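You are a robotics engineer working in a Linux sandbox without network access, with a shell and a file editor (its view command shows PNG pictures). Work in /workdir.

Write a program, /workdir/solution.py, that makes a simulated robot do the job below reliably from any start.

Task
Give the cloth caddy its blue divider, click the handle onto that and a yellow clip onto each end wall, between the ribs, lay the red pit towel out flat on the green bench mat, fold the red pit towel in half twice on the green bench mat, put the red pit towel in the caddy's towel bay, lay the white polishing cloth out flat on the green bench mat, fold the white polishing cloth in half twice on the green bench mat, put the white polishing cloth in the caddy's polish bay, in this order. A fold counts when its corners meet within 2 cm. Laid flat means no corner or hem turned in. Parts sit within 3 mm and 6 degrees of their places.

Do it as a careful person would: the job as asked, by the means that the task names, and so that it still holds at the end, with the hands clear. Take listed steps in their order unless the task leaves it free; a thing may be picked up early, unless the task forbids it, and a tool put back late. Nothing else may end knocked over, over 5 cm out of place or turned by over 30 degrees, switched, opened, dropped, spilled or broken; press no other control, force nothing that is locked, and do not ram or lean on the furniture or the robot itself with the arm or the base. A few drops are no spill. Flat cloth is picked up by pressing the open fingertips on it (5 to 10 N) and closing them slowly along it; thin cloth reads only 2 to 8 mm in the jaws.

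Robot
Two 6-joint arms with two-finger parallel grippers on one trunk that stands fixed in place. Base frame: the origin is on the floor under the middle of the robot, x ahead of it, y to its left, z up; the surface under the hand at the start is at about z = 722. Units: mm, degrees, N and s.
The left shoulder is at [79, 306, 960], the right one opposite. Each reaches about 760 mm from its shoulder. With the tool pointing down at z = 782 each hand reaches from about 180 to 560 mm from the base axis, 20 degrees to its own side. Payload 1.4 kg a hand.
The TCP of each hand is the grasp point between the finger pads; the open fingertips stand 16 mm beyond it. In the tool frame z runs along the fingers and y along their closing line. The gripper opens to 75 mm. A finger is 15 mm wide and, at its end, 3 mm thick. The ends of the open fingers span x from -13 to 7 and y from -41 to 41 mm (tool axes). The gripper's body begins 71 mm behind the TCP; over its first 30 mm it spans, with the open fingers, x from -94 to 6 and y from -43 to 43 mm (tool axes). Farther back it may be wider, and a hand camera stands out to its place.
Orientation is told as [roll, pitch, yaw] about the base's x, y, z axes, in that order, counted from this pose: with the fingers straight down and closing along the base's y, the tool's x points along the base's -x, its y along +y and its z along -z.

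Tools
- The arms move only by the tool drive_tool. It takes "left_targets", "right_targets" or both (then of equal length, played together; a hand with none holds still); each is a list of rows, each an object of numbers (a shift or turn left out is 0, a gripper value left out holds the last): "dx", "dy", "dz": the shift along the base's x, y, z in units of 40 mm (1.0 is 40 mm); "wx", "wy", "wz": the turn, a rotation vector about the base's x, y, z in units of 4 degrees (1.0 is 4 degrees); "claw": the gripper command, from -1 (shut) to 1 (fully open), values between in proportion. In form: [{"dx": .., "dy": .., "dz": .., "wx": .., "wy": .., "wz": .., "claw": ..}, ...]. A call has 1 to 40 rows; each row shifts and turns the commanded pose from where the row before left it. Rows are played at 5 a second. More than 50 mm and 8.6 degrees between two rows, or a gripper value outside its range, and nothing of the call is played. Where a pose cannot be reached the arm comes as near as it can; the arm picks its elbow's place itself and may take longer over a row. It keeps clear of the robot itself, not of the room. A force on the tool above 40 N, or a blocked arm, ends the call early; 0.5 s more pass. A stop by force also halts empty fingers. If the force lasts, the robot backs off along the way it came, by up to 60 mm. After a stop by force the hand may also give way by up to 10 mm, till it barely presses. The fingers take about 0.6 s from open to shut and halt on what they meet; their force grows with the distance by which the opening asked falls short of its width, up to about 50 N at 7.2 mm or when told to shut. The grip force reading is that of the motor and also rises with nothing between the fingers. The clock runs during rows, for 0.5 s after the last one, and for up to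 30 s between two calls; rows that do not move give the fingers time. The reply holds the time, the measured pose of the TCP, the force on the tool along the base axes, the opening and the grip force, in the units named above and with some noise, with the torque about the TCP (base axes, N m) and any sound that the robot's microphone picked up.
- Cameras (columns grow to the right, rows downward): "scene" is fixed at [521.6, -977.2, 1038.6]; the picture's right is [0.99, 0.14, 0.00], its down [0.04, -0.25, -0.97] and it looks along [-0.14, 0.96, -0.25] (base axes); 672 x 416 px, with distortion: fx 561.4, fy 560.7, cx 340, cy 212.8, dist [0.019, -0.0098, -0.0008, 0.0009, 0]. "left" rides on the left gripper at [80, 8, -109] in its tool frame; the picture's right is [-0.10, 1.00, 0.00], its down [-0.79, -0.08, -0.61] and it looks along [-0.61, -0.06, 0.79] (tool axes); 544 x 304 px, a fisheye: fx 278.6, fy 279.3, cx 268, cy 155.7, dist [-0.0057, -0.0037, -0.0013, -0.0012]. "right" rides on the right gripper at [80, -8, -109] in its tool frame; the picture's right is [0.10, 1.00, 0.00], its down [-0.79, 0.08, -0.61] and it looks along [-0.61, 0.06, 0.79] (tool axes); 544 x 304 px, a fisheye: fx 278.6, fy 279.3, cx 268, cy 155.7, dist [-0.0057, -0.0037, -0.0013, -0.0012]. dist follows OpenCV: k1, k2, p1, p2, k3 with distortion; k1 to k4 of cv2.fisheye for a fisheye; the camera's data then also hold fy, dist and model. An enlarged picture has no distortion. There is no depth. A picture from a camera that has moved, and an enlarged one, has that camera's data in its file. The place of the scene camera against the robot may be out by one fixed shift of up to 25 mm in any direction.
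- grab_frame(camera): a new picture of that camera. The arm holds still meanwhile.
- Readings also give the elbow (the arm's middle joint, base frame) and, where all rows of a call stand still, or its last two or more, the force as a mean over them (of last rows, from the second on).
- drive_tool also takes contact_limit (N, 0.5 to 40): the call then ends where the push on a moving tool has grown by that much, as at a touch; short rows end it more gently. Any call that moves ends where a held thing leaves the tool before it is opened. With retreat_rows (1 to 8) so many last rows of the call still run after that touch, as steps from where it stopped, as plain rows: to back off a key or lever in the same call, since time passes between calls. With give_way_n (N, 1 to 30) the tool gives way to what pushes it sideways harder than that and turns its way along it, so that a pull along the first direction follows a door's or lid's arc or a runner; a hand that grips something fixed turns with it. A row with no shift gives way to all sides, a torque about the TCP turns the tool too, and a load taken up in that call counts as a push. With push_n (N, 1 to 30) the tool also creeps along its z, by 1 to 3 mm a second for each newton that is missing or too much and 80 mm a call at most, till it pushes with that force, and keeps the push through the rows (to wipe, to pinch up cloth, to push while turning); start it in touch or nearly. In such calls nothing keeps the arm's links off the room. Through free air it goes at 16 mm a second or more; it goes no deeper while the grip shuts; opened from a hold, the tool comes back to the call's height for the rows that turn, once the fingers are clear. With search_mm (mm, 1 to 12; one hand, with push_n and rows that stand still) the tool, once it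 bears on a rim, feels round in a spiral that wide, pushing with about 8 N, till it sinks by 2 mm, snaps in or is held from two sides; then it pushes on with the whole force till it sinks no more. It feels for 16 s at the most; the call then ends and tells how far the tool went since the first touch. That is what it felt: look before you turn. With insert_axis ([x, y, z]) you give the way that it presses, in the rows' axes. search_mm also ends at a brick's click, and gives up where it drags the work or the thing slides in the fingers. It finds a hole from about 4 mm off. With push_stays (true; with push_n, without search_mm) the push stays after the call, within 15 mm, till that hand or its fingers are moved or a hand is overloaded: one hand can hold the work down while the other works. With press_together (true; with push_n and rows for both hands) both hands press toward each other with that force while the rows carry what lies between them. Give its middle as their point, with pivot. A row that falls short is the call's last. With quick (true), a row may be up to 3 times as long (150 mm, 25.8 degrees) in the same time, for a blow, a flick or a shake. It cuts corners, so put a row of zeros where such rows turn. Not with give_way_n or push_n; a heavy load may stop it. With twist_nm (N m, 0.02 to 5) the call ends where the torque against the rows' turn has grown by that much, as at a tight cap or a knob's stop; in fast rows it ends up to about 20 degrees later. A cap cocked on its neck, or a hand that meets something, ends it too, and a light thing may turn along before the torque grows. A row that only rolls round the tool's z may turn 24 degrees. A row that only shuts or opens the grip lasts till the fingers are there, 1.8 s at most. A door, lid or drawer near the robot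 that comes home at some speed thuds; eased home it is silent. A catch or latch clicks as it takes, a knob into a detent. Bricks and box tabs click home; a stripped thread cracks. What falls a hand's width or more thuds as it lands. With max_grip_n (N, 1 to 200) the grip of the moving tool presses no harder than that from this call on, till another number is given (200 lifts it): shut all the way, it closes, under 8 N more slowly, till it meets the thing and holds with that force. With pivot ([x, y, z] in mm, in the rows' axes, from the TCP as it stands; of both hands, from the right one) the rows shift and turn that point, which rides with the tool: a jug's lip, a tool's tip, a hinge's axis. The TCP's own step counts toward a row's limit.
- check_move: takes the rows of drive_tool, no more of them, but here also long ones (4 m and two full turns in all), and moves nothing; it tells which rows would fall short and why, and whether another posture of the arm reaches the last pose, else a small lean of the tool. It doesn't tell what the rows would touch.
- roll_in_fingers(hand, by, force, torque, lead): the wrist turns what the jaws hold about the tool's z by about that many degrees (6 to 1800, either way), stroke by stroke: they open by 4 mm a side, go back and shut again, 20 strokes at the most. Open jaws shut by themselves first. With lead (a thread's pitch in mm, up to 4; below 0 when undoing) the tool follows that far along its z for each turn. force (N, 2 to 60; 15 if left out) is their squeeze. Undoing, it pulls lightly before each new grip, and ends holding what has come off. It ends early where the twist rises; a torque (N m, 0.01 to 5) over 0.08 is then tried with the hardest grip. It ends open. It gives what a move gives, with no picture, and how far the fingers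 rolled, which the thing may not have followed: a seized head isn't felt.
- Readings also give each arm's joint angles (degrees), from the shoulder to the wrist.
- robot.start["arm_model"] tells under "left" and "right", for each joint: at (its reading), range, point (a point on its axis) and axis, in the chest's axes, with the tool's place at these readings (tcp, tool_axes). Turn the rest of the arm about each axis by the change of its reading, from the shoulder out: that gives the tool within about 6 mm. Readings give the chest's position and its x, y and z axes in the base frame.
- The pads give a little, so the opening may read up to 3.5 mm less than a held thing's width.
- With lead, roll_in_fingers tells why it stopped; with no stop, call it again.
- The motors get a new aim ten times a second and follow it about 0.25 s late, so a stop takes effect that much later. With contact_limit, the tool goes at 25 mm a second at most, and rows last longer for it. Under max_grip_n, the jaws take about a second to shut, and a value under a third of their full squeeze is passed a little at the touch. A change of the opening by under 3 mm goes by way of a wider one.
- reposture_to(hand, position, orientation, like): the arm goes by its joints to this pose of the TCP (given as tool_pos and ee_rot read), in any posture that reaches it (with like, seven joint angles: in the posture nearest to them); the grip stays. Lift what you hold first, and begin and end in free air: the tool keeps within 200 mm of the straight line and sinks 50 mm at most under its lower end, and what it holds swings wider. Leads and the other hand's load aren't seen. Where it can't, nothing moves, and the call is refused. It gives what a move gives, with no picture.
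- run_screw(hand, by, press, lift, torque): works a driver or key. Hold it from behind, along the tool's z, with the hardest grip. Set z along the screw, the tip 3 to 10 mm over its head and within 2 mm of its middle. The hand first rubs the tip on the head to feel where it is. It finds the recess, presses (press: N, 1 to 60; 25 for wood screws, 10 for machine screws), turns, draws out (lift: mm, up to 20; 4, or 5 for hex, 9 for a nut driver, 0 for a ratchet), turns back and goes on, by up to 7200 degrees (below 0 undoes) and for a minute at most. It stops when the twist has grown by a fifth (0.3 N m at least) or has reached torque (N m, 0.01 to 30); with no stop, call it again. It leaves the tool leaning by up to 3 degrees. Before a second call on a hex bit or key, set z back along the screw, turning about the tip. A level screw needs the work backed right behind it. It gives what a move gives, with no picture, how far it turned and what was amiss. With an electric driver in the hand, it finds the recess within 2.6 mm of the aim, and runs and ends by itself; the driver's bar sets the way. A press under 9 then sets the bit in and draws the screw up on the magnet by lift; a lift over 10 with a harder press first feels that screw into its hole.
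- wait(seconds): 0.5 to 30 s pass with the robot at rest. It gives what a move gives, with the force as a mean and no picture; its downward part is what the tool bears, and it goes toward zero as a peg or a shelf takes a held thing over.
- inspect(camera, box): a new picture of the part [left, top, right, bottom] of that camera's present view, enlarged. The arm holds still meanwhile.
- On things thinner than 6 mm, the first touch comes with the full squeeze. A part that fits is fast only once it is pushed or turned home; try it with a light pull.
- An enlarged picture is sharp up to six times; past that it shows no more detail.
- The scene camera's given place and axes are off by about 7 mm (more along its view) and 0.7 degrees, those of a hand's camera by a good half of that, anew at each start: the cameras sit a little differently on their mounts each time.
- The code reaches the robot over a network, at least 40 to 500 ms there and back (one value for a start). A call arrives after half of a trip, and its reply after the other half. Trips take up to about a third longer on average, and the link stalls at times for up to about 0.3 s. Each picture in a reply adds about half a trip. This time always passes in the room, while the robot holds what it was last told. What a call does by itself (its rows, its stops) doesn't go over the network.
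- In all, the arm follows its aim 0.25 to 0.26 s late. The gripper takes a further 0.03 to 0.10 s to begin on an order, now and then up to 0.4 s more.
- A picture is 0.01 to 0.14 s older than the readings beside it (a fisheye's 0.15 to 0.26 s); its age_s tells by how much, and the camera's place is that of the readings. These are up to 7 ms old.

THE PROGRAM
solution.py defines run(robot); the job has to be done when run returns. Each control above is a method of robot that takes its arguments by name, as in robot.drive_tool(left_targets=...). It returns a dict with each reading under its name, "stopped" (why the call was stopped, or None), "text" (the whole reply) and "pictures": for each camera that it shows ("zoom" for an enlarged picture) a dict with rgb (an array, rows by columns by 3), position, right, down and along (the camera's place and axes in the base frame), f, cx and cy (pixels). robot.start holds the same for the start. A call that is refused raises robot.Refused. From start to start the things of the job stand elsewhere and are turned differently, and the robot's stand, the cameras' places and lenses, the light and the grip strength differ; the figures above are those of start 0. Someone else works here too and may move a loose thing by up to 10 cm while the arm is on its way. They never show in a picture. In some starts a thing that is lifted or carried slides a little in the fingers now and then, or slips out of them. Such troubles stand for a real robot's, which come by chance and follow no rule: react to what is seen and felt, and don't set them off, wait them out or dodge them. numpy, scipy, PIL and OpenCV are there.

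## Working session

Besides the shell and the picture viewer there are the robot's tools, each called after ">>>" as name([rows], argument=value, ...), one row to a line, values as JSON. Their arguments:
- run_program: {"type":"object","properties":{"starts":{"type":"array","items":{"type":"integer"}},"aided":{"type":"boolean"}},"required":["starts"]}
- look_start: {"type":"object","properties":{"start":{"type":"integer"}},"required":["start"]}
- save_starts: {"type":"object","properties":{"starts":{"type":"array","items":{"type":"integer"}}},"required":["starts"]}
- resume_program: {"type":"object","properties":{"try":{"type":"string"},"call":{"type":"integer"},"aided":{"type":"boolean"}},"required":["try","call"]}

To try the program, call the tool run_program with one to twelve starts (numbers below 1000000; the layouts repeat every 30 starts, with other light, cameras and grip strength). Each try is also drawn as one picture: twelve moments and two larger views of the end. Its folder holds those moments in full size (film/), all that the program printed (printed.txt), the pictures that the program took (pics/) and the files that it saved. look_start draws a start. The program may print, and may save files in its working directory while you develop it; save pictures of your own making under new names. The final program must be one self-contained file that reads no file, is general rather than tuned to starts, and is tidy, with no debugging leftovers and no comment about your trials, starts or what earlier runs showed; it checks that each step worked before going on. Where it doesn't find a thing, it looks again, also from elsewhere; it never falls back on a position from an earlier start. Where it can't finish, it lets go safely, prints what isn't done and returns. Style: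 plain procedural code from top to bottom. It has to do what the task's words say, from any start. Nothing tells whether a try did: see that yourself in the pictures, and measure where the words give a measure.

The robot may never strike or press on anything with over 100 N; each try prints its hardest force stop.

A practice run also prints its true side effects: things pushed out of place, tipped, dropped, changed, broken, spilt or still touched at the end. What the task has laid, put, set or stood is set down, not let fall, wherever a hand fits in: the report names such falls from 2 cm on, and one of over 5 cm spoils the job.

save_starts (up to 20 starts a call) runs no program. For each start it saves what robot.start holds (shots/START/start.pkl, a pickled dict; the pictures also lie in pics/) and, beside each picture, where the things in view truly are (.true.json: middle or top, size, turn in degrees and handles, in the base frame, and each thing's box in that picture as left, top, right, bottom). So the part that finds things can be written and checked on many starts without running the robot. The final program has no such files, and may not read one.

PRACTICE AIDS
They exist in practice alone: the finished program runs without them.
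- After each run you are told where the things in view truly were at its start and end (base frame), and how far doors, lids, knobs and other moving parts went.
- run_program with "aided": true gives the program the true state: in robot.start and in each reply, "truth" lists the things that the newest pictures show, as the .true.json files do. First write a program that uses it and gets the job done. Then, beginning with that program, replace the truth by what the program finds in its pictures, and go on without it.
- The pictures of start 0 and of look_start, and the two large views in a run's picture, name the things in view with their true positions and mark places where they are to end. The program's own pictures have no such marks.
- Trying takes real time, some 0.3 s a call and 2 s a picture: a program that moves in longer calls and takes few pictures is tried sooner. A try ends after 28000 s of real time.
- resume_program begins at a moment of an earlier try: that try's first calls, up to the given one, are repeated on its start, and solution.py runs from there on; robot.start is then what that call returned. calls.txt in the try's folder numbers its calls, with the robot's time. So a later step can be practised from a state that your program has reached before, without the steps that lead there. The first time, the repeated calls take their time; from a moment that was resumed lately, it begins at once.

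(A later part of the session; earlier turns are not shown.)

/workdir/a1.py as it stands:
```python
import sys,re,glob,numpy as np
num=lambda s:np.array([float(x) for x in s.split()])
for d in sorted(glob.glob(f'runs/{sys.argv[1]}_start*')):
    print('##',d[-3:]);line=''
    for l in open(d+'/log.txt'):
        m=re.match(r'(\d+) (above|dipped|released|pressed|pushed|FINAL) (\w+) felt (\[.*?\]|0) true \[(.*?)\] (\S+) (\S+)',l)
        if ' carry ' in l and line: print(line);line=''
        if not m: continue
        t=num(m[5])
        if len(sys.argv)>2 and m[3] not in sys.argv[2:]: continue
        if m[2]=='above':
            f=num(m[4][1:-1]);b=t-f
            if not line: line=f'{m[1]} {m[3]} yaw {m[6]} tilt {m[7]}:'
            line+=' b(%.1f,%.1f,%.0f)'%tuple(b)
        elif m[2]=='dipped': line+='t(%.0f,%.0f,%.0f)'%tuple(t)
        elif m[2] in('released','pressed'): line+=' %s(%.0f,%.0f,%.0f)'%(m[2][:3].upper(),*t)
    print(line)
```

>>> run_program(starts=[243,244,246,247,251,253,255,257,262,264,265,269], aided=true)

```text
start 243: the program did not end by itself; ended at 530 s after 352 calls; force stops 0; side effects: none; picture: runs/023_start243/film.png
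truly, at the start (base frame, mm): blue divider middle [575.0, -150.0, 757.0], turned -90.0 degrees; carrying handle middle [285.0, 43.0, 736.0], turned -90.0 degrees; yellow label clip middle [362.0, 81.0, 735.0], turned -90.0 degrees; yellow label clip middle [377.0, -8.0, 735.0], turned -49.0 degrees; red pit towel middle [543.0, -477.0, 737.0], its own corners [[452.0, -440.0, 725.0], [441.0, -527.0, 730.0], [644.0, -511.0, 725.0], [623.0, -349.0, 727.0]], 52% lying open; green bench mat top [385.0, -225.0, 724.0], turned -90.0 degrees; caddy's towel bay top [499.0, 43.0, 726.0], turned -90.0 degrees; white polishing cloth middle [321.0, -480.0, 740.0], its own corners [[242.0, -424.0, 723.0], [245.0, -488.0, 739.0], [408.0, -521.0, 723.0], [393.0, -417.0, 741.0]], 27% lying open; caddy's polish bay top [321.0, 43.0, 726.0], turned -90.0 degrees; cloth caddy middle [410.0, 43.0, 744.0], turned -90.0 degrees; green club t-shirt middle [367.0, 307.0, 748.0], its own corners (two of the hem, then the upper outer ends) [[474.0, 255.0, 724.0], [379.0, 350.0, 724.0], [376.0, 319.0, 728.0], [411.0, 218.0, 723.0]], the middle of its top edge [301.0, 322.0, 726.0], 22% lying open
truly, at the end (base frame, mm): blue divider middle [409.0, 42.0, 757.0], turned -90.0 degrees; carrying handle middle [409.0, 42.0, 788.0], turned -90.0 degrees; yellow label clip middle [231.0, 43.0, 761.0], turned 91.0 degrees; yellow label clip middle [605.0, 48.0, 731.0], turned -103.0 degrees; red pit towel middle [543.0, -477.0, 737.0], its own corners [[452.0, -440.0, 725.0], [441.0, -527.0, 730.0], [644.0, -511.0, 725.0], [623.0, -349.0, 727.0]], 52% lying open; green bench mat top [385.0, -225.0, 724.0], turned -90.0 degrees; caddy's towel bay top [498.0, 43.0, 726.0], turned -90.0 degrees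; white polishing cloth middle [321.0, -480.0, 740.0], its own corners [[242.0, -424.0, 723.0], [245.0, -488.0, 739.0], [408.0, -521.0, 723.0], [393.0, -417.0, 741.0]], 27% lying open; caddy's polish bay top [320.0, 43.0, 726.0], turned -90.0 degrees; cloth caddy middle [409.0, 43.0, 744.0], turned -90.0 degrees; folded blue t-shirt middle [638.0, 314.0, 753.0], turned -89.0 degrees; folded blue t-shirt middle [635.0, 318.0, 732.0], turned -91.0 degrees; green club t-shirt middle [367.0, 307.0, 748.0], its own corners (two of the hem, then the upper outer ends) [[474.0, 255.0, 724.0], [379.0, 350.0, 724.0], [376.0, 319.0, 728.0], [411.0, 218.0, 723.0]], the middle of its top edge [301.0, 322.0, 726.0], 22% lying open

start 244: the program ran to its end; ended at 308 s after 215 calls; force stops 0; side effects: none; picture: runs/023_start244/film.png
truly, at the start (base frame, mm): blue divider middle [575.0, -150.0, 757.0], turned -90.0 degrees; carrying handle middle [285.0, 43.0, 736.0], turned -90.0 degrees; yellow label clip middle [362.0, 81.0, 735.0], turned -90.0 degrees; yellow label clip middle [362.0, 5.0, 735.0], turned -90.0 degrees; red pit towel middle [609.0, -449.0, 737.0], its own corners [[523.0, -430.0, 725.0], [525.0, -525.0, 730.0], [717.0, -459.0, 725.0], [651.0, -302.0, 726.0]], 51% lying open; green bench mat top [385.0, -225.0, 724.0], turned -90.0 degrees; caddy's towel bay top [499.0, 43.0, 726.0], turned -90.0 degrees; white polishing cloth middle [357.0, -480.0, 738.0], its own corners [[277.0, -414.0, 735.0], [270.0, -480.0, 735.0], [425.0, -526.0, 723.0], [423.0, -400.0, 723.0]], 29% lying open; caddy's polish bay top [321.0, 43.0, 726.0], turned -90.0 degrees; cloth caddy middle [410.0, 43.0, 744.0], turned -90.0 degrees; green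 club t-shirt middle [367.0, 307.0, 748.0], its own corners (two of the hem, then the upper outer ends) [[474.0, 255.0, 724.0], [379.0, 350.0, 724.0], [376.0, 319.0, 728.0], [411.0, 218.0, 723.0]], the middle of its top edge [301.0, 322.0, 726.0], 22% lying open
truly, at the end (base frame, mm): blue divider middle [410.0, 43.0, 757.0], turned -90.0 degrees; carrying handle middle [410.0, 43.0, 788.0], turned -90.0 degrees; yellow label clip middle [232.0, 43.0, 761.0], turned -90.0 degrees; yellow label clip middle [587.0, 43.0, 761.0], turned -91.0 degrees; red pit towel middle [609.0, -449.0, 737.0], its own corners [[523.0, -430.0, 725.0], [525.0, -525.0, 730.0], [717.0, -459.0, 725.0], [651.0, -302.0, 726.0]], 51% lying open; green bench mat top [385.0, -225.0, 724.0], turned -90.0 degrees; caddy's towel bay top [499.0, 43.0, 726.0], turned -90.0 degrees; white polishing cloth middle [357.0, -480.0, 738.0], its own corners [[277.0, -414.0, 735.0], [270.0, -480.0, 735.0], [425.0, -526.0, 723.0], [423.0, -400.0, 723.0]], 29% lying open; caddy's polish bay top [321.0, 43.0, 726.0], turned -90.0 degrees; cloth caddy middle [410.0, 43.0, 744.0], turned -90.0 degrees; green club t-shirt middle [367.0, 307.0, 748.0], its own corners (two of the hem, then the upper outer ends) [[474.0, 255.0, 724.0], [379.0, 350.0, 724.0], [376.0, 319.0, 728.0], [411.0, 218.0, 723.0]], the middle of its top edge [301.0, 322.0, 726.0], 22% lying open; folded blue t-shirt middle [638.0, 314.0, 753.0], turned -89.0 degrees; folded blue t-shirt middle [635.0, 318.0, 732.0], turned -91.0 degrees

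start 246: the program did not end by itself; ended at 475 s after 455 calls; force stops 0; side effects: none; picture: runs/023_start246/film.png
truly, at the start (base frame, mm): blue divider middle [625.0, -150.0, 757.0], turned -90.0 degrees; carrying handle middle [352.0, 33.0, 736.0], turned -176.0 degrees; yellow label clip middle [412.0, 81.0, 735.0], turned -90.0 degrees; yellow label clip middle [412.0, 5.0, 735.0], turned -90.0 degrees; red pit towel middle [654.0, -497.0, 740.0], its own corners [[597.0, -468.0, 726.0], [591.0, -585.0, 728.0], [740.0, -446.0, 725.0], [619.0, -374.0, 726.0]], 38% lying open; green bench mat top [435.0, -225.0, 724.0], turned -90.0 degrees; caddy's towel bay top [549.0, 43.0, 726.0], turned -90.0 degrees; white polishing cloth middle [398.0, -493.0, 739.0], its own corners [[294.0, -452.0, 733.0], [331.0, -494.0, 743.0], [452.0, -508.0, 724.0], [461.0, -414.0, 736.0]], 24% lying open; caddy's polish bay top [371.0, 43.0, 726.0], turned -90.0 degrees; green club t-shirt middle [418.0, 306.0, 748.0], its own corners (two of the hem, then the upper outer ends) [[524.0, 255.0, 724.0], [429.0, 350.0, 724.0], [426.0, 319.0, 728.0], [461.0, 217.0, 723.0]], the middle of its top edge [352.0, 322.0, 726.0], 22% lying open; folded blue t-shirt middle [688.0, 314.0, 753.0], turned -89.0 degrees; folded blue t-shirt middle [685.0, 317.0, 732.0], turned -91.0 degrees; cloth caddy middle [460.0, 43.0, 744.0], turned -90.0 degrees
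truly, at the end (base frame, mm): blue divider middle [459.0, 43.0, 757.0], turned -90.0 degrees; carrying handle middle [459.0, 43.0, 788.0], turned 90.0 degrees; yellow label clip middle [282.0, 43.0, 761.0], turned -90.0 degrees; yellow label clip middle [654.0, 40.0, 731.0], turned -88.0 degrees; red pit towel middle [654.0, -497.0, 740.0], its own corners [[597.0, -468.0, 726.0], [591.0, -585.0, 728.0], [740.0, -446.0, 725.0], [619.0, -374.0, 726.0]], 38% lying open; green bench mat top [435.0, -225.0, 724.0], turned -90.0 degrees; caddy's towel bay top [548.0, 44.0, 726.0], turned -90.0 degrees; white polishing cloth middle [398.0, -493.0, 739.0], its own corners [[294.0, -452.0, 733.0], [331.0, -494.0, 743.0], [452.0, -508.0, 724.0], [461.0, -414.0, 736.0]], 24% lying open; caddy's polish bay top [370.0, 43.0, 726.0], turned -90.0 degrees; cloth caddy middle [459.0, 44.0, 744.0], turned -90.0 degrees; folded blue t-shirt middle [688.0, 314.0, 753.0], turned -89.0 degrees; green club t-shirt middle [418.0, 306.0, 748.0], its own corners (two of the hem, then the upper outer ends) [[524.0, 255.0, 724.0], [429.0, 350.0, 724.0], [426.0, 319.0, 728.0], [461.0, 217.0, 723.0]], the middle of its top edge [352.0, 322.0, 726.0], 22% lying open; folded blue t-shirt middle [685.0, 317.0, 732.0], turned -91.0 degrees

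start 247: the program did not end by itself; ended at 489 s after 341 calls; force stops 0; side effects: caddy clip is still touched; caddy clip does not stay where it was left; picture: runs/023_start247/film.png
truly, at the start (base frame, mm): blue divider middle [575.0, -100.0, 757.0], turned -90.0 degrees; carrying handle middle [288.0, 76.0, 736.0], turned -16.0 degrees; yellow label clip middle [363.0, 91.0, 735.0], turned -122.0 degrees; yellow label clip middle [368.0, 32.0, 735.0], turned -1.0 degrees; red pit towel middle [593.0, -452.0, 738.0], its own corners [[523.0, -432.0, 725.0], [518.0, -536.0, 731.0], [710.0, -531.0, 726.0], [622.0, -299.0, 726.0]], 51% lying open; green bench mat top [385.0, -175.0, 724.0], turned -90.0 degrees; caddy's towel bay top [499.0, 93.0, 726.0], turned -90.0 degrees; white polishing cloth middle [303.0, -438.0, 738.0], its own corners [[223.0, -394.0, 727.0], [225.0, -476.0, 737.0], [374.0, -443.0, 723.0], [337.0, -344.0, 723.0]], 27% lying open; caddy's polish bay top [321.0, 93.0, 726.0], turned -90.0 degrees; green club t-shirt middle [368.0, 356.0, 748.0], its own corners (two of the hem, then the upper outer ends) [[474.0, 305.0, 724.0], [379.0, 400.0, 724.0], [376.0, 369.0, 728.0], [411.0, 267.0, 723.0]], the middle of its top edge [302.0, 372.0, 726.0], 22% lying open; folded blue t-shirt middle [638.0, 364.0, 753.0], turned -89.0 degrees; folded blue t-shirt middle [635.0, 367.0, 732.0], turned -91.0 degrees; cloth caddy middle [410.0, 93.0, 744.0], turned -90.0 degrees
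truly, at the end (base frame, mm): blue divider middle [410.0, 93.0, 757.0], turned -90.0 degrees; carrying handle middle [410.0, 93.0, 788.0], turned -90.0 degrees; yellow label clip middle [232.0, 93.0, 761.0], turned 90.0 degrees; yellow label clip middle [593.0, 91.0, 785.0], turned -90.0 degrees; red pit towel middle [593.0, -452.0, 738.0], its own corners [[523.0, -432.0, 725.0], [518.0, -536.0, 731.0], [710.0, -531.0, 726.0], [622.0, -299.0, 726.0]], 51% lying open; green bench mat top [385.0, -175.0, 724.0], turned -90.0 degrees; caddy's towel bay top [499.0, 93.0, 726.0], turned -90.0 degrees; white polishing cloth middle [303.0, -438.0, 738.0], its own corners [[223.0, -394.0, 727.0], [225.0, -476.0, 737.0], [374.0, -443.0, 723.0], [337.0, -344.0, 723.0]], 27% lying open; caddy's polish bay top [321.0, 93.0, 726.0], turned -90.0 degrees; cloth caddy middle [410.0, 93.0, 744.0], turned -90.0 degrees; folded blue t-shirt middle [638.0, 364.0, 753.0], turned -89.0 degrees; folded blue t-shirt middle [635.0, 367.0, 732.0], turned -91.0 degrees; green club t-shirt middle [368.0, 356.0, 748.0], its own corners (two of the hem, then the upper outer ends) [[474.0, 305.0, 724.0], [379.0, 400.0, 724.0], [376.0, 369.0, 728.0], [411.0, 267.0, 723.0]], the middle of its top edge [302.0, 372.0, 726.0], 22% lying open

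start 251: the program ran to its end; ended at 451 s after 304 calls; force stops 0; side effects: none; picture: runs/023_start251/film.png
truly, at the start (base frame, mm): blue divider middle [625.0, -150.0, 757.0], turned -90.0 degrees; carrying handle middle [365.0, 57.0, 736.0], turned -88.0 degrees; yellow label clip middle [412.0, 81.0, 735.0], turned -90.0 degrees; yellow label clip middle [412.0, 5.0, 735.0], turned -90.0 degrees; red pit towel middle [630.0, -479.0, 735.0], its own corners [[547.0, -435.0, 725.0], [519.0, -520.0, 731.0], [719.0, -505.0, 725.0], [717.0, -349.0, 725.0]], 54% lying open; green bench mat top [435.0, -225.0, 724.0], turned -90.0 degrees; caddy's towel bay top [549.0, 43.0, 726.0], turned -90.0 degrees; white polishing cloth middle [400.0, -476.0, 739.0], its own corners [[331.0, -419.0, 735.0], [319.0, -478.0, 739.0], [472.0, -505.0, 723.0], [443.0, -386.0, 725.0]], 25% lying open; caddy's polish bay top [371.0, 43.0, 726.0], turned -90.0 degrees; green club t-shirt middle [417.0, 307.0, 748.0], its own corners (two of the hem, then the upper outer ends) [[524.0, 255.0, 724.0], [429.0, 350.0, 724.0], [426.0, 319.0, 728.0], [461.0, 218.0, 723.0]], the middle of its top edge [351.0, 322.0, 726.0], 22% lying open; folded blue t-shirt middle [688.0, 314.0, 753.0], turned -89.0 degrees; folded blue t-shirt middle [685.0, 318.0, 732.0], turned -91.0 degrees; cloth caddy middle [460.0, 43.0, 744.0], turned -90.0 degrees
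truly, at the end (base frame, mm): blue divider middle [460.0, 43.0, 757.0], turned -90.0 degrees; carrying handle middle [460.0, 43.0, 788.0], turned -90.0 degrees; yellow label clip middle [282.0, 43.0, 761.0], turned -91.0 degrees; yellow label clip middle [649.0, 42.0, 731.0], turned -98.0 degrees; red pit towel middle [630.0, -479.0, 735.0], its own corners [[547.0, -435.0, 725.0], [519.0, -520.0, 731.0], [719.0, -505.0, 725.0], [717.0, -349.0, 725.0]], 54% lying open; green bench mat top [435.0, -225.0, 724.0], turned -90.0 degrees; caddy's towel bay top [549.0, 43.0, 726.0], turned -90.0 degrees; white polishing cloth middle [400.0, -476.0, 739.0], its own corners [[331.0, -419.0, 735.0], [319.0, -478.0, 739.0], [472.0, -505.0, 723.0], [443.0, -386.0, 725.0]], 25% lying open; caddy's polish bay top [371.0, 43.0, 726.0], turned -90.0 degrees; cloth caddy middle [460.0, 43.0, 744.0], turned -90.0 degrees; green club t-shirt middle [417.0, 307.0, 748.0], its own corners (two of the hem, then the upper outer ends) [[524.0, 255.0, 724.0], [429.0, 350.0, 724.0], [426.0, 319.0, 728.0], [461.0, 218.0, 723.0]], the middle of its top edge [351.0, 322.0, 726.0], 22% lying open; folded blue t-shirt middle [688.0, 314.0, 753.0], turned -89.0 degrees; folded blue t-shirt middle [685.0, 318.0, 732.0], turned -91.0 degrees

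start 253: the program ran to its end; ended at 384 s after 275 calls; force stops 0; side effects: none; picture: runs/023_start253/film.png
truly, at the start (base frame, mm): blue divider middle [625.0, -100.0, 757.0], turned -90.0 degrees; carrying handle middle [324.0, 75.0, 736.0], turned -90.0 degrees; yellow label clip middle [412.0, 131.0, 735.0], turned -90.0 degrees; yellow label clip middle [395.0, 52.0, 735.0], turned 71.0 degrees; red pit towel middle [594.0, -380.0, 739.0], its own corners [[513.0, -352.0, 725.0], [510.0, -450.0, 728.0], [698.0, -388.0, 725.0], [633.0, -233.0, 727.0]], 48% lying open; green bench mat top [435.0, -175.0, 724.0], turned -90.0 degrees; caddy's towel bay top [549.0, 93.0, 726.0], turned -90.0 degrees; white polishing cloth middle [353.0, -447.0, 739.0], its own corners [[283.0, -389.0, 738.0], [277.0, -461.0, 737.0], [426.0, -479.0, 723.0], [381.0, -353.0, 723.0]], 24% lying open; caddy's polish bay top [371.0, 93.0, 726.0], turned -90.0 degrees; green club t-shirt middle [418.0, 356.0, 748.0], its own corners (two of the hem, then the upper outer ends) [[524.0, 305.0, 724.0], [429.0, 400.0, 724.0], [426.0, 369.0, 728.0], [461.0, 267.0, 723.0]], the middle of its top edge [352.0, 372.0, 726.0], 22% lying open; cloth caddy middle [460.0, 93.0, 744.0], turned -90.0 degrees; folded blue t-shirt middle [688.0, 364.0, 753.0], turned -89.0 degrees; folded blue t-shirt middle [685.0, 367.0, 732.0], turned -91.0 degrees
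truly, at the end (base frame, mm): blue divider middle [461.0, 93.0, 757.0], turned -90.0 degrees; carrying handle middle [461.0, 93.0, 788.0], turned -90.0 degrees; yellow label clip middle [283.0, 93.0, 761.0], turned -90.0 degrees; yellow label clip middle [638.0, 93.0, 761.0], turned 89.0 degrees; red pit towel middle [594.0, -380.0, 739.0], its own corners [[513.0, -352.0, 725.0], [510.0, -450.0, 728.0], [698.0, -388.0, 725.0], [633.0, -233.0, 727.0]], 48% lying open; green bench mat top [435.0, -175.0, 724.0], turned -90.0 degrees; caddy's towel bay top [549.0, 93.0, 726.0], turned -90.0 degrees; white polishing cloth middle [353.0, -447.0, 739.0], its own corners [[283.0, -389.0, 738.0], [277.0, -461.0, 737.0], [426.0, -479.0, 723.0], [381.0, -353.0, 723.0]], 24% lying open; caddy's polish bay top [371.0, 93.0, 726.0], turned -90.0 degrees; cloth caddy middle [460.0, 93.0, 744.0], turned -90.0 degrees; green club t-shirt middle [418.0, 356.0, 748.0], its own corners (two of the hem, then the upper outer ends) [[524.0, 305.0, 724.0], [429.0, 400.0, 724.0], [426.0, 369.0, 728.0], [461.0, 267.0, 723.0]], the middle of its top edge [352.0, 372.0, 726.0], 22% lying open; folded blue t-shirt middle [688.0, 364.0, 753.0], turned -89.0 degrees; folded blue t-shirt middle [685.0, 367.0, 732.0], turned -91.0 degrees

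start 255: the program ran to its end; ended at 327 s after 206 calls; force stops 0; side effects: none; picture: runs/023_start255/film.png
truly, at the start (base frame, mm): blue divider middle [575.0, -150.0, 757.0], turned -90.0 degrees; carrying handle middle [285.0, 43.0, 736.0], turned -90.0 degrees; yellow label clip middle [362.0, 81.0, 735.0], turned -90.0 degrees; yellow label clip middle [362.0, 5.0, 735.0], turned -90.0 degrees; red pit towel middle [612.0, -497.0, 738.0], its own corners [[539.0, -464.0, 725.0], [528.0, -577.0, 728.0], [720.0, -515.0, 725.0], [653.0, -353.0, 727.0]], 47% lying open; green bench mat top [385.0, -225.0, 724.0], turned -90.0 degrees; caddy's towel bay top [499.0, 43.0, 726.0], turned -90.0 degrees; white polishing cloth middle [380.0, -501.0, 741.0], its own corners [[289.0, -447.0, 742.0], [297.0, -520.0, 736.0], [468.0, -539.0, 723.0], [409.0, -410.0, 723.0]], 26% lying open; caddy's polish bay top [321.0, 43.0, 726.0], turned -90.0 degrees; cloth caddy middle [410.0, 43.0, 744.0], turned -90.0 degrees; green club t-shirt middle [368.0, 306.0, 748.0], its own corners (two of the hem, then the upper outer ends) [[474.0, 255.0, 724.0], [379.0, 350.0, 724.0], [376.0, 319.0, 728.0], [411.0, 217.0, 723.0]], the middle of its top edge [302.0, 322.0, 726.0], 22% lying open
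truly, at the end (base frame, mm): blue divider middle [410.0, 42.0, 757.0], turned -90.0 degrees; carrying handle middle [410.0, 42.0, 788.0], turned -90.0 degrees; yellow label clip middle [233.0, 43.0, 761.0], turned -89.0 degrees; yellow label clip middle [588.0, 43.0, 761.0], turned -91.0 degrees; red pit towel middle [612.0, -497.0, 738.0], its own corners [[539.0, -464.0, 725.0], [528.0, -577.0, 728.0], [720.0, -515.0, 725.0], [653.0, -353.0, 727.0]], 47% lying open; green bench mat top [385.0, -225.0, 724.0], turned -90.0 degrees; caddy's towel bay top [499.0, 43.0, 726.0], turned -90.0 degrees; white polishing cloth middle [380.0, -501.0, 741.0], its own corners [[289.0, -447.0, 742.0], [297.0, -520.0, 736.0], [468.0, -539.0, 723.0], [409.0, -410.0, 723.0]], 26% lying open; caddy's polish bay top [321.0, 43.0, 726.0], turned -90.0 degrees; cloth caddy middle [410.0, 43.0, 744.0], turned -90.0 degrees; green club t-shirt middle [368.0, 306.0, 748.0], its own corners (two of the hem, then the upper outer ends) [[474.0, 255.0, 724.0], [379.0, 350.0, 724.0], [376.0, 319.0, 728.0], [411.0, 217.0, 723.0]], the middle of its top edge [302.0, 322.0, 726.0], 22% lying open; folded blue t-shirt middle [638.0, 314.0, 753.0], turned -89.0 degrees; folded blue t-shirt middle [635.0, 317.0, 732.0], turned -91.0 degrees

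start 257: the program ran to its end; ended at 483 s after 386 calls; force stops 0; side effects: none; picture: runs/023_start257/film.png
truly, at the start (base frame, mm): blue divider middle [675.0, -100.0, 757.0], turned -90.0 degrees; carrying handle middle [385.0, 93.0, 736.0], turned -90.0 degrees; yellow label clip middle [444.0, 110.0, 735.0], turned 76.0 degrees; yellow label clip middle [444.0, 49.0, 735.0], turned -61.0 degrees; red pit towel middle [667.0, -418.0, 738.0], its own corners [[597.0, -383.0, 725.0], [585.0, -501.0, 727.0], [770.0, -434.0, 725.0], [707.0, -272.0, 727.0]], 47% lying open; green bench mat top [485.0, -175.0, 724.0], turned -90.0 degrees; caddy's towel bay top [599.0, 93.0, 726.0], turned -90.0 degrees; white polishing cloth middle [445.0, -463.0, 740.0], its own corners [[356.0, -418.0, 741.0], [363.0, -482.0, 737.0], [518.0, -490.0, 723.0], [494.0, -371.0, 723.0]], 26% lying open; caddy's polish bay top [421.0, 93.0, 726.0], turned -90.0 degrees; green club t-shirt middle [468.0, 356.0, 748.0], its own corners (two of the hem, then the upper outer ends) [[574.0, 305.0, 724.0], [479.0, 400.0, 724.0], [476.0, 369.0, 728.0], [511.0, 267.0, 723.0]], the middle of its top edge [402.0, 372.0, 726.0], 22% lying open; folded blue t-shirt middle [738.0, 364.0, 753.0], turned -89.0 degrees; folded blue t-shirt middle [735.0, 367.0, 732.0], turned -91.0 degrees; cloth caddy middle [510.0, 93.0, 744.0], turned -90.0 degrees
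truly, at the end (base frame, mm): blue divider middle [509.0, 92.0, 757.0], turned -90.0 degrees; carrying handle middle [509.0, 92.0, 788.0], turned -90.0 degrees; yellow label clip middle [331.0, 93.0, 761.0], turned 89.0 degrees; yellow label clip middle [686.0, 93.0, 761.0], turned -90.0 degrees; red pit towel middle [667.0, -418.0, 738.0], its own corners [[597.0, -383.0, 725.0], [585.0, -501.0, 727.0], [770.0, -434.0, 725.0], [707.0, -272.0, 727.0]], 47% lying open; green bench mat top [485.0, -175.0, 724.0], turned -90.0 degrees; caddy's towel bay top [598.0, 93.0, 726.0], turned -90.0 degrees; white polishing cloth middle [445.0, -463.0, 740.0], its own corners [[356.0, -418.0, 741.0], [363.0, -482.0, 737.0], [518.0, -490.0, 723.0], [494.0, -371.0, 723.0]], 26% lying open; caddy's polish bay top [420.0, 93.0, 726.0], turned -90.0 degrees; cloth caddy middle [509.0, 93.0, 744.0], turned -90.0 degrees; green club t-shirt middle [468.0, 356.0, 748.0], its own corners (two of the hem, then the upper outer ends) [[574.0, 305.0, 724.0], [479.0, 400.0, 724.0], [476.0, 369.0, 728.0], [511.0, 267.0, 723.0]], the middle of its top edge [402.0, 372.0, 726.0], 22% lying open; folded blue t-shirt middle [738.0, 364.0, 753.0], turned -89.0 degrees; folded blue t-shirt middle [735.0, 367.0, 732.0], turned -91.0 degrees

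start 262: the program ran to its end; ended at 439 s after 298 calls; force stops 0; side effects: none; picture: runs/023_start262/film.png
truly, at the start (base frame, mm): blue divider middle [575.0, -100.0, 757.0], turned -90.0 degrees; carrying handle middle [257.0, 110.0, 736.0], turned -72.0 degrees; yellow label clip middle [362.0, 131.0, 735.0], turned -90.0 degrees; yellow label clip middle [366.0, 74.0, 735.0], turned 37.0 degrees; red pit towel middle [548.0, -412.0, 736.0], its own corners [[470.0, -382.0, 725.0], [464.0, -488.0, 728.0], [684.0, -469.0, 728.0], [582.0, -262.0, 726.0]], 55% lying open; green bench mat top [385.0, -175.0, 724.0], turned -90.0 degrees; caddy's towel bay top [499.0, 93.0, 726.0], turned -90.0 degrees; white polishing cloth middle [331.0, -421.0, 739.0], its own corners [[241.0, -374.0, 744.0], [254.0, -421.0, 737.0], [407.0, -455.0, 723.0], [379.0, -337.0, 726.0]], 24% lying open; caddy's polish bay top [321.0, 93.0, 726.0], turned -90.0 degrees; green club t-shirt middle [368.0, 356.0, 748.0], its own corners (two of the hem, then the upper outer ends) [[474.0, 305.0, 724.0], [379.0, 400.0, 724.0], [376.0, 369.0, 728.0], [411.0, 267.0, 723.0]], the middle of its top edge [302.0, 372.0, 726.0], 22% lying open; folded blue t-shirt middle [638.0, 364.0, 753.0], turned -89.0 degrees; folded blue t-shirt middle [635.0, 367.0, 732.0], turned -91.0 degrees; cloth caddy middle [410.0, 93.0, 744.0], turned -90.0 degrees
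truly, at the end (base frame, mm): blue divider middle [410.0, 94.0, 757.0], turned -90.0 degrees; carrying handle middle [410.0, 94.0, 788.0], turned -91.0 degrees; yellow label clip middle [588.0, 93.0, 761.0], turned -90.0 degrees; yellow label clip middle [233.0, 95.0, 761.0], turned -90.0 degrees; red pit towel middle [548.0, -412.0, 736.0], its own corners [[470.0, -382.0, 725.0], [464.0, -488.0, 728.0], [684.0, -469.0, 728.0], [582.0, -262.0, 726.0]], 55% lying open; green bench mat top [385.0, -175.0, 724.0], turned -90.0 degrees; caddy's towel bay top [499.0, 93.0, 726.0], turned -90.0 degrees; white polishing cloth middle [331.0, -421.0, 739.0], its own corners [[241.0, -374.0, 744.0], [254.0, -421.0, 737.0], [407.0, -455.0, 723.0], [379.0, -337.0, 726.0]], 24% lying open; caddy's polish bay top [321.0, 95.0, 726.0], turned -90.0 degrees; cloth caddy middle [410.0, 94.0, 744.0], turned -90.0 degrees; green club t-shirt middle [368.0, 356.0, 748.0], its own corners (two of the hem, then the upper outer ends) [[474.0, 305.0, 724.0], [379.0, 400.0, 724.0], [376.0, 369.0, 728.0], [411.0, 267.0, 723.0]], the middle of its top edge [302.0, 372.0, 726.0], 22% lying open; folded blue t-shirt middle [638.0, 364.0, 753.0], turned -89.0 degrees; folded blue t-shirt middle [635.0, 367.0, 732.0], turned -91.0 degrees

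start 264: the program ran to its end; ended at 293 s after 195 calls; force stops 0; side effects: none; picture: runs/023_start264/film.png
truly, at the start (base frame, mm): blue divider middle [675.0, -100.0, 757.0], turned -90.0 degrees; carrying handle middle [385.0, 93.0, 736.0], turned -90.0 degrees; yellow label clip middle [462.0, 131.0, 735.0], turned -90.0 degrees; yellow label clip middle [467.0, 35.0, 735.0], turned -94.0 degrees; red pit towel middle [667.0, -427.0, 736.0], its own corners [[593.0, -379.0, 725.0], [561.0, -463.0, 725.0], [775.0, -454.0, 725.0], [749.0, -298.0, 727.0]], 51% lying open; green bench mat top [485.0, -175.0, 724.0], turned -90.0 degrees; caddy's towel bay top [599.0, 93.0, 726.0], turned -90.0 degrees; white polishing cloth middle [436.0, -417.0, 739.0], its own corners [[342.0, -370.0, 736.0], [352.0, -425.0, 737.0], [510.0, -450.0, 723.0], [478.0, -325.0, 726.0]], 27% lying open; caddy's polish bay top [421.0, 93.0, 726.0], turned -90.0 degrees; green club t-shirt middle [468.0, 356.0, 748.0], its own corners (two of the hem, then the upper outer ends) [[574.0, 305.0, 724.0], [479.0, 400.0, 724.0], [476.0, 369.0, 728.0], [511.0, 267.0, 723.0]], the middle of its top edge [402.0, 372.0, 726.0], 22% lying open; cloth caddy middle [510.0, 93.0, 744.0], turned -90.0 degrees
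truly, at the end (base frame, mm): blue divider middle [509.0, 93.0, 757.0], turned -90.0 degrees; carrying handle middle [509.0, 93.0, 788.0], turned -90.0 degrees; yellow label clip middle [332.0, 93.0, 761.0], turned -91.0 degrees; yellow label clip middle [687.0, 93.0, 761.0], turned -92.0 degrees; red pit towel middle [667.0, -427.0, 736.0], its own corners [[593.0, -379.0, 725.0], [561.0, -463.0, 725.0], [775.0, -454.0, 725.0], [749.0, -298.0, 727.0]], 51% lying open; green bench mat top [485.0, -175.0, 724.0], turned -90.0 degrees; caddy's towel bay top [598.0, 93.0, 726.0], turned -90.0 degrees; white polishing cloth middle [436.0, -417.0, 739.0], its own corners [[342.0, -370.0, 736.0], [352.0, -425.0, 737.0], [510.0, -450.0, 723.0], [478.0, -325.0, 726.0]], 27% lying open; caddy's polish bay top [420.0, 93.0, 726.0], turned -90.0 degrees; cloth caddy middle [509.0, 93.0, 744.0], turned -90.0 degrees; green club t-shirt middle [468.0, 356.0, 748.0], its own corners (two of the hem, then the upper outer ends) [[574.0, 305.0, 724.0], [479.0, 400.0, 724.0], [476.0, 369.0, 728.0], [511.0, 267.0, 723.0]], the middle of its top edge [402.0, 372.0, 726.0], 22% lying open; folded blue t-shirt middle [738.0, 364.0, 753.0], turned -89.0 degrees; folded blue t-shirt middle [735.0, 367.0, 732.0], turned -91.0 degrees

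start 265: the program ran to its end; ended at 339 s after 246 calls; force stops 0; side effects: none; picture: runs/023_start265/film.png
truly, at the start (base frame, mm): blue divider middle [625.0, -200.0, 757.0], turned -90.0 degrees; carrying handle middle [346.0, -19.0, 736.0], turned -2.0 degrees; yellow label clip middle [412.0, 31.0, 735.0], turned -90.0 degrees; yellow label clip middle [412.0, -45.0, 735.0], turned -90.0 degrees; red pit towel middle [623.0, -510.0, 738.0], its own corners [[530.0, -505.0, 725.0], [543.0, -595.0, 731.0], [728.0, -508.0, 726.0], [676.0, -386.0, 726.0]], 47% lying open; green bench mat top [435.0, -275.0, 724.0], turned -90.0 degrees; caddy's towel bay top [549.0, -7.0, 726.0], turned -90.0 degrees; white polishing cloth middle [359.0, -521.0, 739.0], its own corners [[279.0, -474.0, 723.0], [274.0, -536.0, 733.0], [444.0, -551.0, 723.0], [451.0, -475.0, 735.0]], 25% lying open; caddy's polish bay top [371.0, -7.0, 726.0], turned -90.0 degrees; green club t-shirt middle [417.0, 257.0, 748.0], its own corners (two of the hem, then the upper outer ends) [[524.0, 205.0, 724.0], [429.0, 300.0, 724.0], [426.0, 269.0, 728.0], [461.0, 168.0, 723.0]], the middle of its top edge [351.0, 272.0, 726.0], 22% lying open; folded blue t-shirt middle [688.0, 264.0, 753.0], turned -89.0 degrees; folded blue t-shirt middle [685.0, 268.0, 732.0], turned -91.0 degrees; cloth caddy middle [460.0, -7.0, 744.0], turned -90.0 degrees
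truly, at the end (base frame, mm): blue divider middle [459.0, -7.0, 757.0], turned -90.0 degrees; carrying handle middle [459.0, -7.0, 788.0], turned -90.0 degrees; yellow label clip middle [282.0, -7.0, 761.0], turned -90.0 degrees; yellow label clip middle [637.0, -7.0, 761.0], turned -90.0 degrees; red pit towel middle [623.0, -510.0, 738.0], its own corners [[530.0, -505.0, 725.0], [543.0, -595.0, 731.0], [728.0, -508.0, 726.0], [676.0, -386.0, 726.0]], 47% lying open; green bench mat top [435.0, -275.0, 724.0], turned -90.0 degrees; caddy's towel bay top [548.0, -7.0, 726.0], turned -90.0 degrees; white polishing cloth middle [359.0, -521.0, 739.0], its own corners [[279.0, -474.0, 723.0], [274.0, -536.0, 733.0], [444.0, -551.0, 723.0], [451.0, -475.0, 735.0]], 25% lying open; caddy's polish bay top [370.0, -7.0, 726.0], turned -90.0 degrees; cloth caddy middle [459.0, -7.0, 744.0], turned -90.0 degrees; green club t-shirt middle [417.0, 257.0, 748.0], its own corners (two of the hem, then the upper outer ends) [[524.0, 205.0, 724.0], [429.0, 300.0, 724.0], [426.0, 269.0, 728.0], [461.0, 168.0, 723.0]], the middle of its top edge [351.0, 272.0, 726.0], 22% lying open; folded blue t-shirt middle [688.0, 264.0, 753.0], turned -89.0 degrees; folded blue t-shirt middle [685.0, 268.0, 732.0], turned -91.0 degrees

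start 269: the program ran to its end; ended at 414 s after 303 calls; force stops 0; side effects: none; picture: runs/023_start269/film.png
truly, at the start (base frame, mm): blue divider middle [675.0, -150.0, 757.0], turned -90.0 degrees; carrying handle middle [372.0, 44.0, 736.0], turned -93.0 degrees; yellow label clip middle [462.0, 81.0, 735.0], turned -90.0 degrees; yellow label clip middle [462.0, 5.0, 735.0], turned -90.0 degrees; red pit towel middle [635.0, -517.0, 739.0], its own corners [[559.0, -485.0, 725.0], [549.0, -585.0, 730.0], [741.0, -541.0, 725.0], [686.0, -376.0, 727.0]], 46% lying open; green bench mat top [485.0, -225.0, 724.0], turned -90.0 degrees; caddy's towel bay top [599.0, 43.0, 726.0], turned -90.0 degrees; white polishing cloth middle [416.0, -490.0, 740.0], its own corners [[330.0, -437.0, 746.0], [343.0, -491.0, 742.0], [487.0, -530.0, 723.0], [468.0, -404.0, 723.0]], 25% lying open; caddy's polish bay top [421.0, 43.0, 726.0], turned -90.0 degrees; cloth caddy middle [510.0, 43.0, 744.0], turned -90.0 degrees; green club t-shirt middle [467.0, 307.0, 748.0], its own corners (two of the hem, then the upper outer ends) [[574.0, 255.0, 724.0], [479.0, 350.0, 724.0], [476.0, 319.0, 728.0], [511.0, 218.0, 723.0]], the middle of its top edge [401.0, 322.0, 726.0], 22% lying open
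truly, at the end (base frame, mm): blue divider middle [509.0, 44.0, 757.0], turned -90.0 degrees; carrying handle middle [509.0, 44.0, 788.0], turned -90.0 degrees; yellow label clip middle [331.0, 43.0, 761.0], turned -90.0 degrees; yellow label clip middle [686.0, 43.0, 761.0], turned -90.0 degrees; red pit towel middle [635.0, -517.0, 739.0], its own corners [[559.0, -485.0, 725.0], [549.0, -585.0, 730.0], [741.0, -541.0, 725.0], [686.0, -376.0, 727.0]], 46% lying open; green bench mat top [485.0, -225.0, 724.0], turned -90.0 degrees; caddy's towel bay top [598.0, 43.0, 726.0], turned -90.0 degrees; white polishing cloth middle [416.0, -490.0, 740.0], its own corners [[330.0, -437.0, 746.0], [343.0, -491.0, 742.0], [487.0, -530.0, 723.0], [468.0, -404.0, 723.0]], 25% lying open; caddy's polish bay top [420.0, 43.0, 726.0], turned -90.0 degrees; cloth caddy middle [509.0, 43.0, 744.0], turned -90.0 degrees; green club t-shirt middle [467.0, 307.0, 748.0], its own corners (two of the hem, then the upper outer ends) [[574.0, 255.0, 724.0], [479.0, 350.0, 724.0], [476.0, 319.0, 728.0], [511.0, 218.0, 723.0]], the middle of its top edge [401.0, 322.0, 726.0], 22% lying open; folded blue t-shirt middle [738.0, 314.0, 753.0], turned -89.0 degrees; folded blue t-shirt middle [735.0, 318.0, 732.0], turned -91.0 degrees
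```

```bash
cd /workdir; cp -r src src_023; python3 a1.py 023 | cut -c1-330; for s in 243 244 246 247 251 253 255 257 262 264 265 269; do echo -n "$s: "; grep -E "=====|END" runs/023_start$s/log.txt | awk '{printf "%s ", ($2=="END")?$4:$NF}'; grep " carry " runs/023_start$s/log.txt | awk '{printf "| %s %s c%s w%d t%d ", substr($3,1,1),substr($4,1,1),$6,$8,$10}' | cut -c1-220; echo; done
```

```text
## 243
62 divider yaw -1.0 tilt 2: b(0.1,-0.1,0)t(-2,2,40) b(-0.5,1.0,0)t(0,3,39) b(0.3,0.4,0)t(-1,1,38) REL(0,1,0)
133 handle yaw 1.0 tilt 2: b(0.0,0.0,-1)t(3,-2,11) b(0.6,0.2,-1)t(-0,-1,7) REL(1,-1,0)
204 clip yaw 0.0 tilt 1: b(0.6,-0.1,-1)t(-0,1,14) b(0.9,-0.3,-0)t(-0,-0,9) REL(-0,-1,1) PRE(0,0,0)
287 clip yaw -1.0 tilt 2: b(2.4,-0.1,-2)t(6,-2,14) b(2.4,0.1,-1)t(4,-1,15) b(2.8,-0.1,-1)t(4,-3,17) b(1.9,-0.6,-2)t(2,0,14) b(2.8,-0.3,-2)t(4,-1,14) REL(18,3,-30)
## 244
68 divider yaw 0.0 tilt 1: b(-0.8,0.1,0)t(-3,-0,40) REL(0,-0,0)
103 handle yaw 0.0 tilt 1: b(-0.3,0.7,1)t(-1,1,6) REL(-1,0,0)
148 clip yaw 0.0 tilt 3: b(-0.5,-1.0,1)t(-1,-1,11) REL(-1,-1,1) PRE(-0,0,0)
194 clip yaw 0.0 tilt 2: b(1.3,0.5,-1)t(-1,1,12) REL(-0,-1,1) PRE(-0,0,0)
## 246
69 divider yaw 0.0 tilt 1: b(0.4,0.9,-1)t(1,3,39) b(1.2,0.5,-1)t(2,1,42) b(2.4,1.2,-1)t(1,1,42) b(1.1,0.1,-1)t(3,0,40) b(-0.2,-1.8,-1)t(-2,-4,39) b(0.1,0.8,-0)t(0,2,38) b(1.7,0.4,-0)t(4,-2,40) b(1.0,0.7,-0)t(1,2,44) REL(0,-1,0)
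255 handle yaw 0.0 tilt 1: b(1.4,0.2,1)t(2,-1,11) b(0.8,0.6,0)t(4,-1,14) b(0.2,1.4,1)t(-4,1,12) REL(-0,-1,0)
307 clip yaw -1.0 tilt 2: b(-1.1,0.9,0)t(-1,2,14) b(-0.7,0.1,-0)t(0,0,9) REL(0,-0,0)
360 clip yaw 0.0 tilt 6: b(1.1,-0.1,0)t(5,-1,24) b(1.9,-0.8,1)t(2,-1,14) b(1.2,-1.0,0)t(-1,-3,12) b(0.3,-0.2,0)t(3,1,14) b(0.9,-0.7,0)t(1,-2,14) b(2.3,-0.9,1)t(-1,1,13) b(2.0,-0.8,2)t(3,-1,14) b(1.3,0.4,1)t(-1,-2,13) b(1.1,0.3,1)t(5,-0,12) REL(16,-4,-30)
## 247
66 divider yaw 1.0 tilt 2: b(-0.0,-0.5,0)t(-1,-1,39) REL(-0,-0,0)
102 handle yaw 0.0 tilt 2: b(-0.1,-0.5,1)t(-1,-0,4) REL(-0,-0,0)
139 clip yaw 0.0 tilt 2: b(1.0,-0.7,-0)t(0,-0,10) REL(-1,-2,1) PRE(0,0,0)
192 clip yaw -1.0 tilt 2: b(0.9,-0.2,-1)t(2,-2,14) b(0.7,0.7,-3)t(3,0,14) b(2.0,0.0,-0)t(1,-2,12) b(2.2,-0.5,-1)t(4,-0,14) b(2.9,-0.7,-1)t(4,-0,14) b(1.8,-0.9,-1)t(2,0,16) b(1.6,-0.2,-2)t(4,-2,14) b(4.6,0.1,1)t(5,-2,22) b(2.5,0.0,-1)t(7,0,14) b(1.4,-0.4,-2)t(2,-4,14) b(3.3,-1.3,-1)t(5,0,16)
330 clip yaw 0.0 tilt 2: b(0.1,-0.4,-1)t(3,-0,14)
## 251
62 divider yaw 0.0 tilt 1: b(-0.1,-0.2,0)t(-0,-1,38) REL(0,0,0)
92 handle yaw 1.0 tilt 1: b(0.4,-0.1,0)t(-2,-0,10) b(0.9,0.1,0)t(2,1,12) REL(-0,-0,0)
126 clip yaw -1.0 tilt 3: b(0.7,0.0,0)t(0,0,13) REL(0,-1,0)
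163 clip yaw -1.0 tilt 1: b(2.7,0.2,-1)t(4,0,17) b(2.9,-0.1,-1)t(6,-1,22) b(2.3,-0.2,-1)t(4,-3,20) b(2.7,-0.1,-2)t(4,0,14) b(2.1,-0.2,-1)t(2,0,14) b(2.8,-0.7,-1)t(6,0,21) b(2.4,0.3,-1)t(4,-3,15) b(2.4,0.0,-1)t(2,-2,12) b(2.6,0.1,-1)t(4,1,14) REL(12,-1,-30)
## 253
76 divider yaw -1.0 tilt 1: b(0.3,0.5,-0)t(-2,-3,39) b(-0.1,-0.1,0)t(2,1,40) REL(0,-1,0)
134 handle yaw 0.0 tilt 2: b(0.3,-0.3,1)t(-2,-0,7) REL(-0,-0,0)
160 clip yaw 0.0 tilt 3: b(-0.2,0.1,-0)t(0,0,7) REL(0,-1,0)
202 clip yaw -2.0 tilt 2: b(1.0,-0.5,-0)t(4,-1,15) b(1.5,0.1,-1)t(2,1,14) b(1.5,-0.8,-0)t(2,-3,21) b(1.9,-0.7,-1)t(3,1,14) b(1.0,0.0,-0)t(3,-2,22) b(1.5,-0.8,-1)t(-2,2,14) REL(-0,-1,1) PRE(0,0,0)
## 255
64 divider yaw 0.0 tilt 1: b(0.4,0.0,0)t(-1,-1,37) REL(0,-1,0)
99 handle yaw 0.0 tilt 0: b(0.3,0.1,1)t(-2,-0,8) REL(-1,-1,0)
139 clip yaw 0.0 tilt 1: b(0.3,-0.7,-1)t(0,-0,14) REL(-1,-1,1) PRE(0,0,0)
175 clip yaw -1.0 tilt 2: b(1.8,1.2,-2)t(3,1,14) b(1.6,-0.3,-2)t(-1,2,13) REL(0,-1,1) PRE(0,0,0)
## 257
58 divider yaw 0.0 tilt 1: b(0.7,0.6,-0)t(-1,-1,38) REL(0,-1,0)
107 handle yaw 0.0 tilt 1: b(0.6,1.3,2)t(4,-0,16) b(1.3,0.7,1)t(3,-0,14) b(0.0,0.4,1)t(1,-2,15) REL(-0,-1,0)
168 clip yaw -1.0 tilt 2: b(0.2,-0.1,0)t(0,1,14) b(-0.3,-0.5,-0)t(-1,1,10) REL(-1,-0,0)
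229 clip yaw 0.0 tilt 4: b(0.6,0.9,-0)t(1,1,16) b(1.5,0.0,0)t(3,1,18) b(1.9,-0.5,1)t(3,-0,19) b(0.7,0.5,0)t(2,-0,14) b(2.4,-0.8,0)t(5,-0,18) b(1.6,0.5,0)t(1,1,19) b(0.3,-1.3,0)t(2,-3,14) b(1.0,-1.1,1)t(-1,-3,19) b(1.0,-0.2,0)t(4,-1,14) b(1.6,-0.2,1)t(-1,-1,13) REL(-1,-0,1) PRE(-0,-0,1) PRE(-0,0,0)
## 262
55 divider yaw 0.0 tilt 2: b(0.4,0.4,-1)t(-1,0,38) REL(0,0,0)
108 handle yaw 1.0 tilt 1: b(-0.8,-0.2,-0)t(-1,3,10) b(-0.4,-0.5,-0)t(-1,-1,8) REL(0,-0,0)
156 clip yaw -1.0 tilt 2: b(-0.6,-0.1,-0)t(-1,1,14) b(0.5,-0.7,0)t(-0,-0,10) REL(-0,-0,1) PRE(-0,1,0)
207 clip yaw -1.0 tilt 2: b(1.9,-1.2,-1)t(3,-2,14) b(1.6,-1.3,-1)t(3,-2,14) b(0.4,-2.0,-1)t(-2,-3,14) b(0.5,-1.0,-2)t(3,-1,14) b(1.6,-1.5,-1)t(1,-3,14) b(1.5,-1.2,-1)t(-1,-1,13) REL(-1,-1,1) PRE(0,-1,0)
## 264
67 divider yaw -1.0 tilt 2: b(-0.8,0.1,-2)t(-2,1,39) b(0.2,-0.5,0)t(2,1,42) REL(0,0,0)
118 handle yaw 0.0 tilt 2: b(-0.5,0.0,0)t(-1,-0,4) REL(-0,-0,0)
146 clip yaw -2.0 tilt 2: b(-0.5,0.5,-0)t(-2,0,14) REL(0,-1,0)
185 clip yaw -2.0 tilt 1: b(1.1,0.5,0)t(-0,0,12) REL(-0,0,0)
## 265
57 divider yaw 0.0 tilt 1: b(1.2,1.7,-0)t(-2,3,40) b(0.6,0.8,0)t(0,1,37) REL(0,0,0)
110 handle yaw -1.0 tilt 0: b(1.4,1.4,1)t(-1,-0,6) REL(-0,-0,0)
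138 clip yaw -1.0 tilt 1: b(-0.9,1.3,0)t(-2,1,13) b(0.3,0.1,0)t(0,1,11) REL(0,-0,0)
192 clip yaw -2.0 tilt 2: b(0.6,0.3,0)t(-1,-2,14) b(0.3,-0.4,-0)t(2,-2,14) b(0.7,1.4,0)t(-1,-0,13) REL(-2,-0,1) PRE(0,0,0)
## 269
62 divider yaw -1.0 tilt 2: b(0.3,-0.3,0)t(-2,-1,39) b(-0.7,-0.3,-0)t(-0,-2,39) REL(0,0,0)
118 handle yaw 0.0 tilt 0: b(0.6,2.3,2)t(-1,2,11) REL(-1,0,0)
149 clip yaw 0.0 tilt 1: b(0.0,0.5,0)t(0,1,12) REL(-1,-0,0)
200 clip yaw -1.0 tilt 2: b(0.5,-0.3,0)t(-0,-2,16) b(1.5,-0.8,1)t(3,-3,23) b(1.2,-0.7,1)t(1,-3,17) b(0.6,-0.2,1)t(4,0,14) b(0.4,-0.7,1)t(1,-1,18) REL(-1,1,1) PRE(-0,0,0)
243: 48.5 63.8 157.7 240.3 353.7 | r d c0.0 w70 t36 | l h c0.0 w20 t0 | l c c1.54 w11 t0 | l c c2.75 w36 t0 | r c c3.26 w11 t-16 | l c c5.95 w36 t32 

244: 42.7 56.5 113.6 151.3 244.1 307.4 | r d c0.0 w70 t36 | l h c0.0 w20 t0 | l c c1.48 w11 t0 | l c c2.75 w36 t0 | l c c5.95 w36 t32 

246: 41.7 54.8 219.7 283.7 327.5 | r d c0.0 w70 t36 | l h c0.8 w20 t8 | l c c1.16 w11 t0 | r c c1.27 w11 t0 | l c c10.3 w36 t48 

247: 45.6 59.8 122.3 159.4 260.3 | r d c0.0 w70 t36 | l h c0.0 w20 t0 | l c c0.84 w11 t0 | l c c2.75 w36 t0 | l c c15.16 w11 t24 | l c c5.95 w36 t32 | l c c5.95 w36 t32 

251: 49.1 64.5 121.4 173.9 219.4 log('=====',n,e,S['reply']['time_s']);mount(h,n,e) 449.6 | r d c0.0 w70 t36 | l h c0.8 w20 t8 | l c c1.36 w11 t0 | l c c12.74 w36 t40 

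253: 47.7 62.9 155.1 202.9 244.6 382.8 | r d c0.11 w70 t36 | l h c0.0 w20 t0 | l c c1.51 w11 t0 | l c c6.35 w36 t36 

255: 46.0 60.3 120.5 160.6 256.8 326.2 | r d c0.0 w70 t36 | l h c0.0 w20 t0 | l c c1.41 w11 t0 | l c c2.75 w36 t0 | l c c5.95 w36 t32 

257: 44.3 58.7 108.9 195.0 244.5 482.8 | r d c0.97 w70 t45 | l h c0.8 w20 t8 | l c c0.0 w11 t0 | l c c2.01 w11 t16 | l c c9.67 w36 t50 

262: 48.2 63.4 121.1 184.5 302.6 438.6 | r d c0.0 w70 t36 | l h c8.0 w20 t-16 | l c c0.25 w11 t0 | l c c2.75 w36 t0 | l c c5.95 w36 t32 

264: 43.8 58.1 132.7 169.8 211.8 292.1 | r d c1.2 w70 t48 | l h c1.54 w20 t8 | l c c1.89 w11 t0 | r c c6.92 w11 t24 | l c c11.09 w36 t54 

265: 44.0 58.0 122.8 160.2 210.8 338.6 | r d c0.0 w70 t36 | l h c1.62 w20 t16 | l c c1.28 w11 t0 | r c c1.25 w11 t0 | l c c14.07 w36 t54 

269: 52.0 66.7 137.5 184.4 230.0 413.3 | r d c1.26 w70 t48 | l h c2.09 w20 t16 | l c c1.53 w11 t0 | l c c5.95 w36 t32 | l c c14.71 w36 t54 
```

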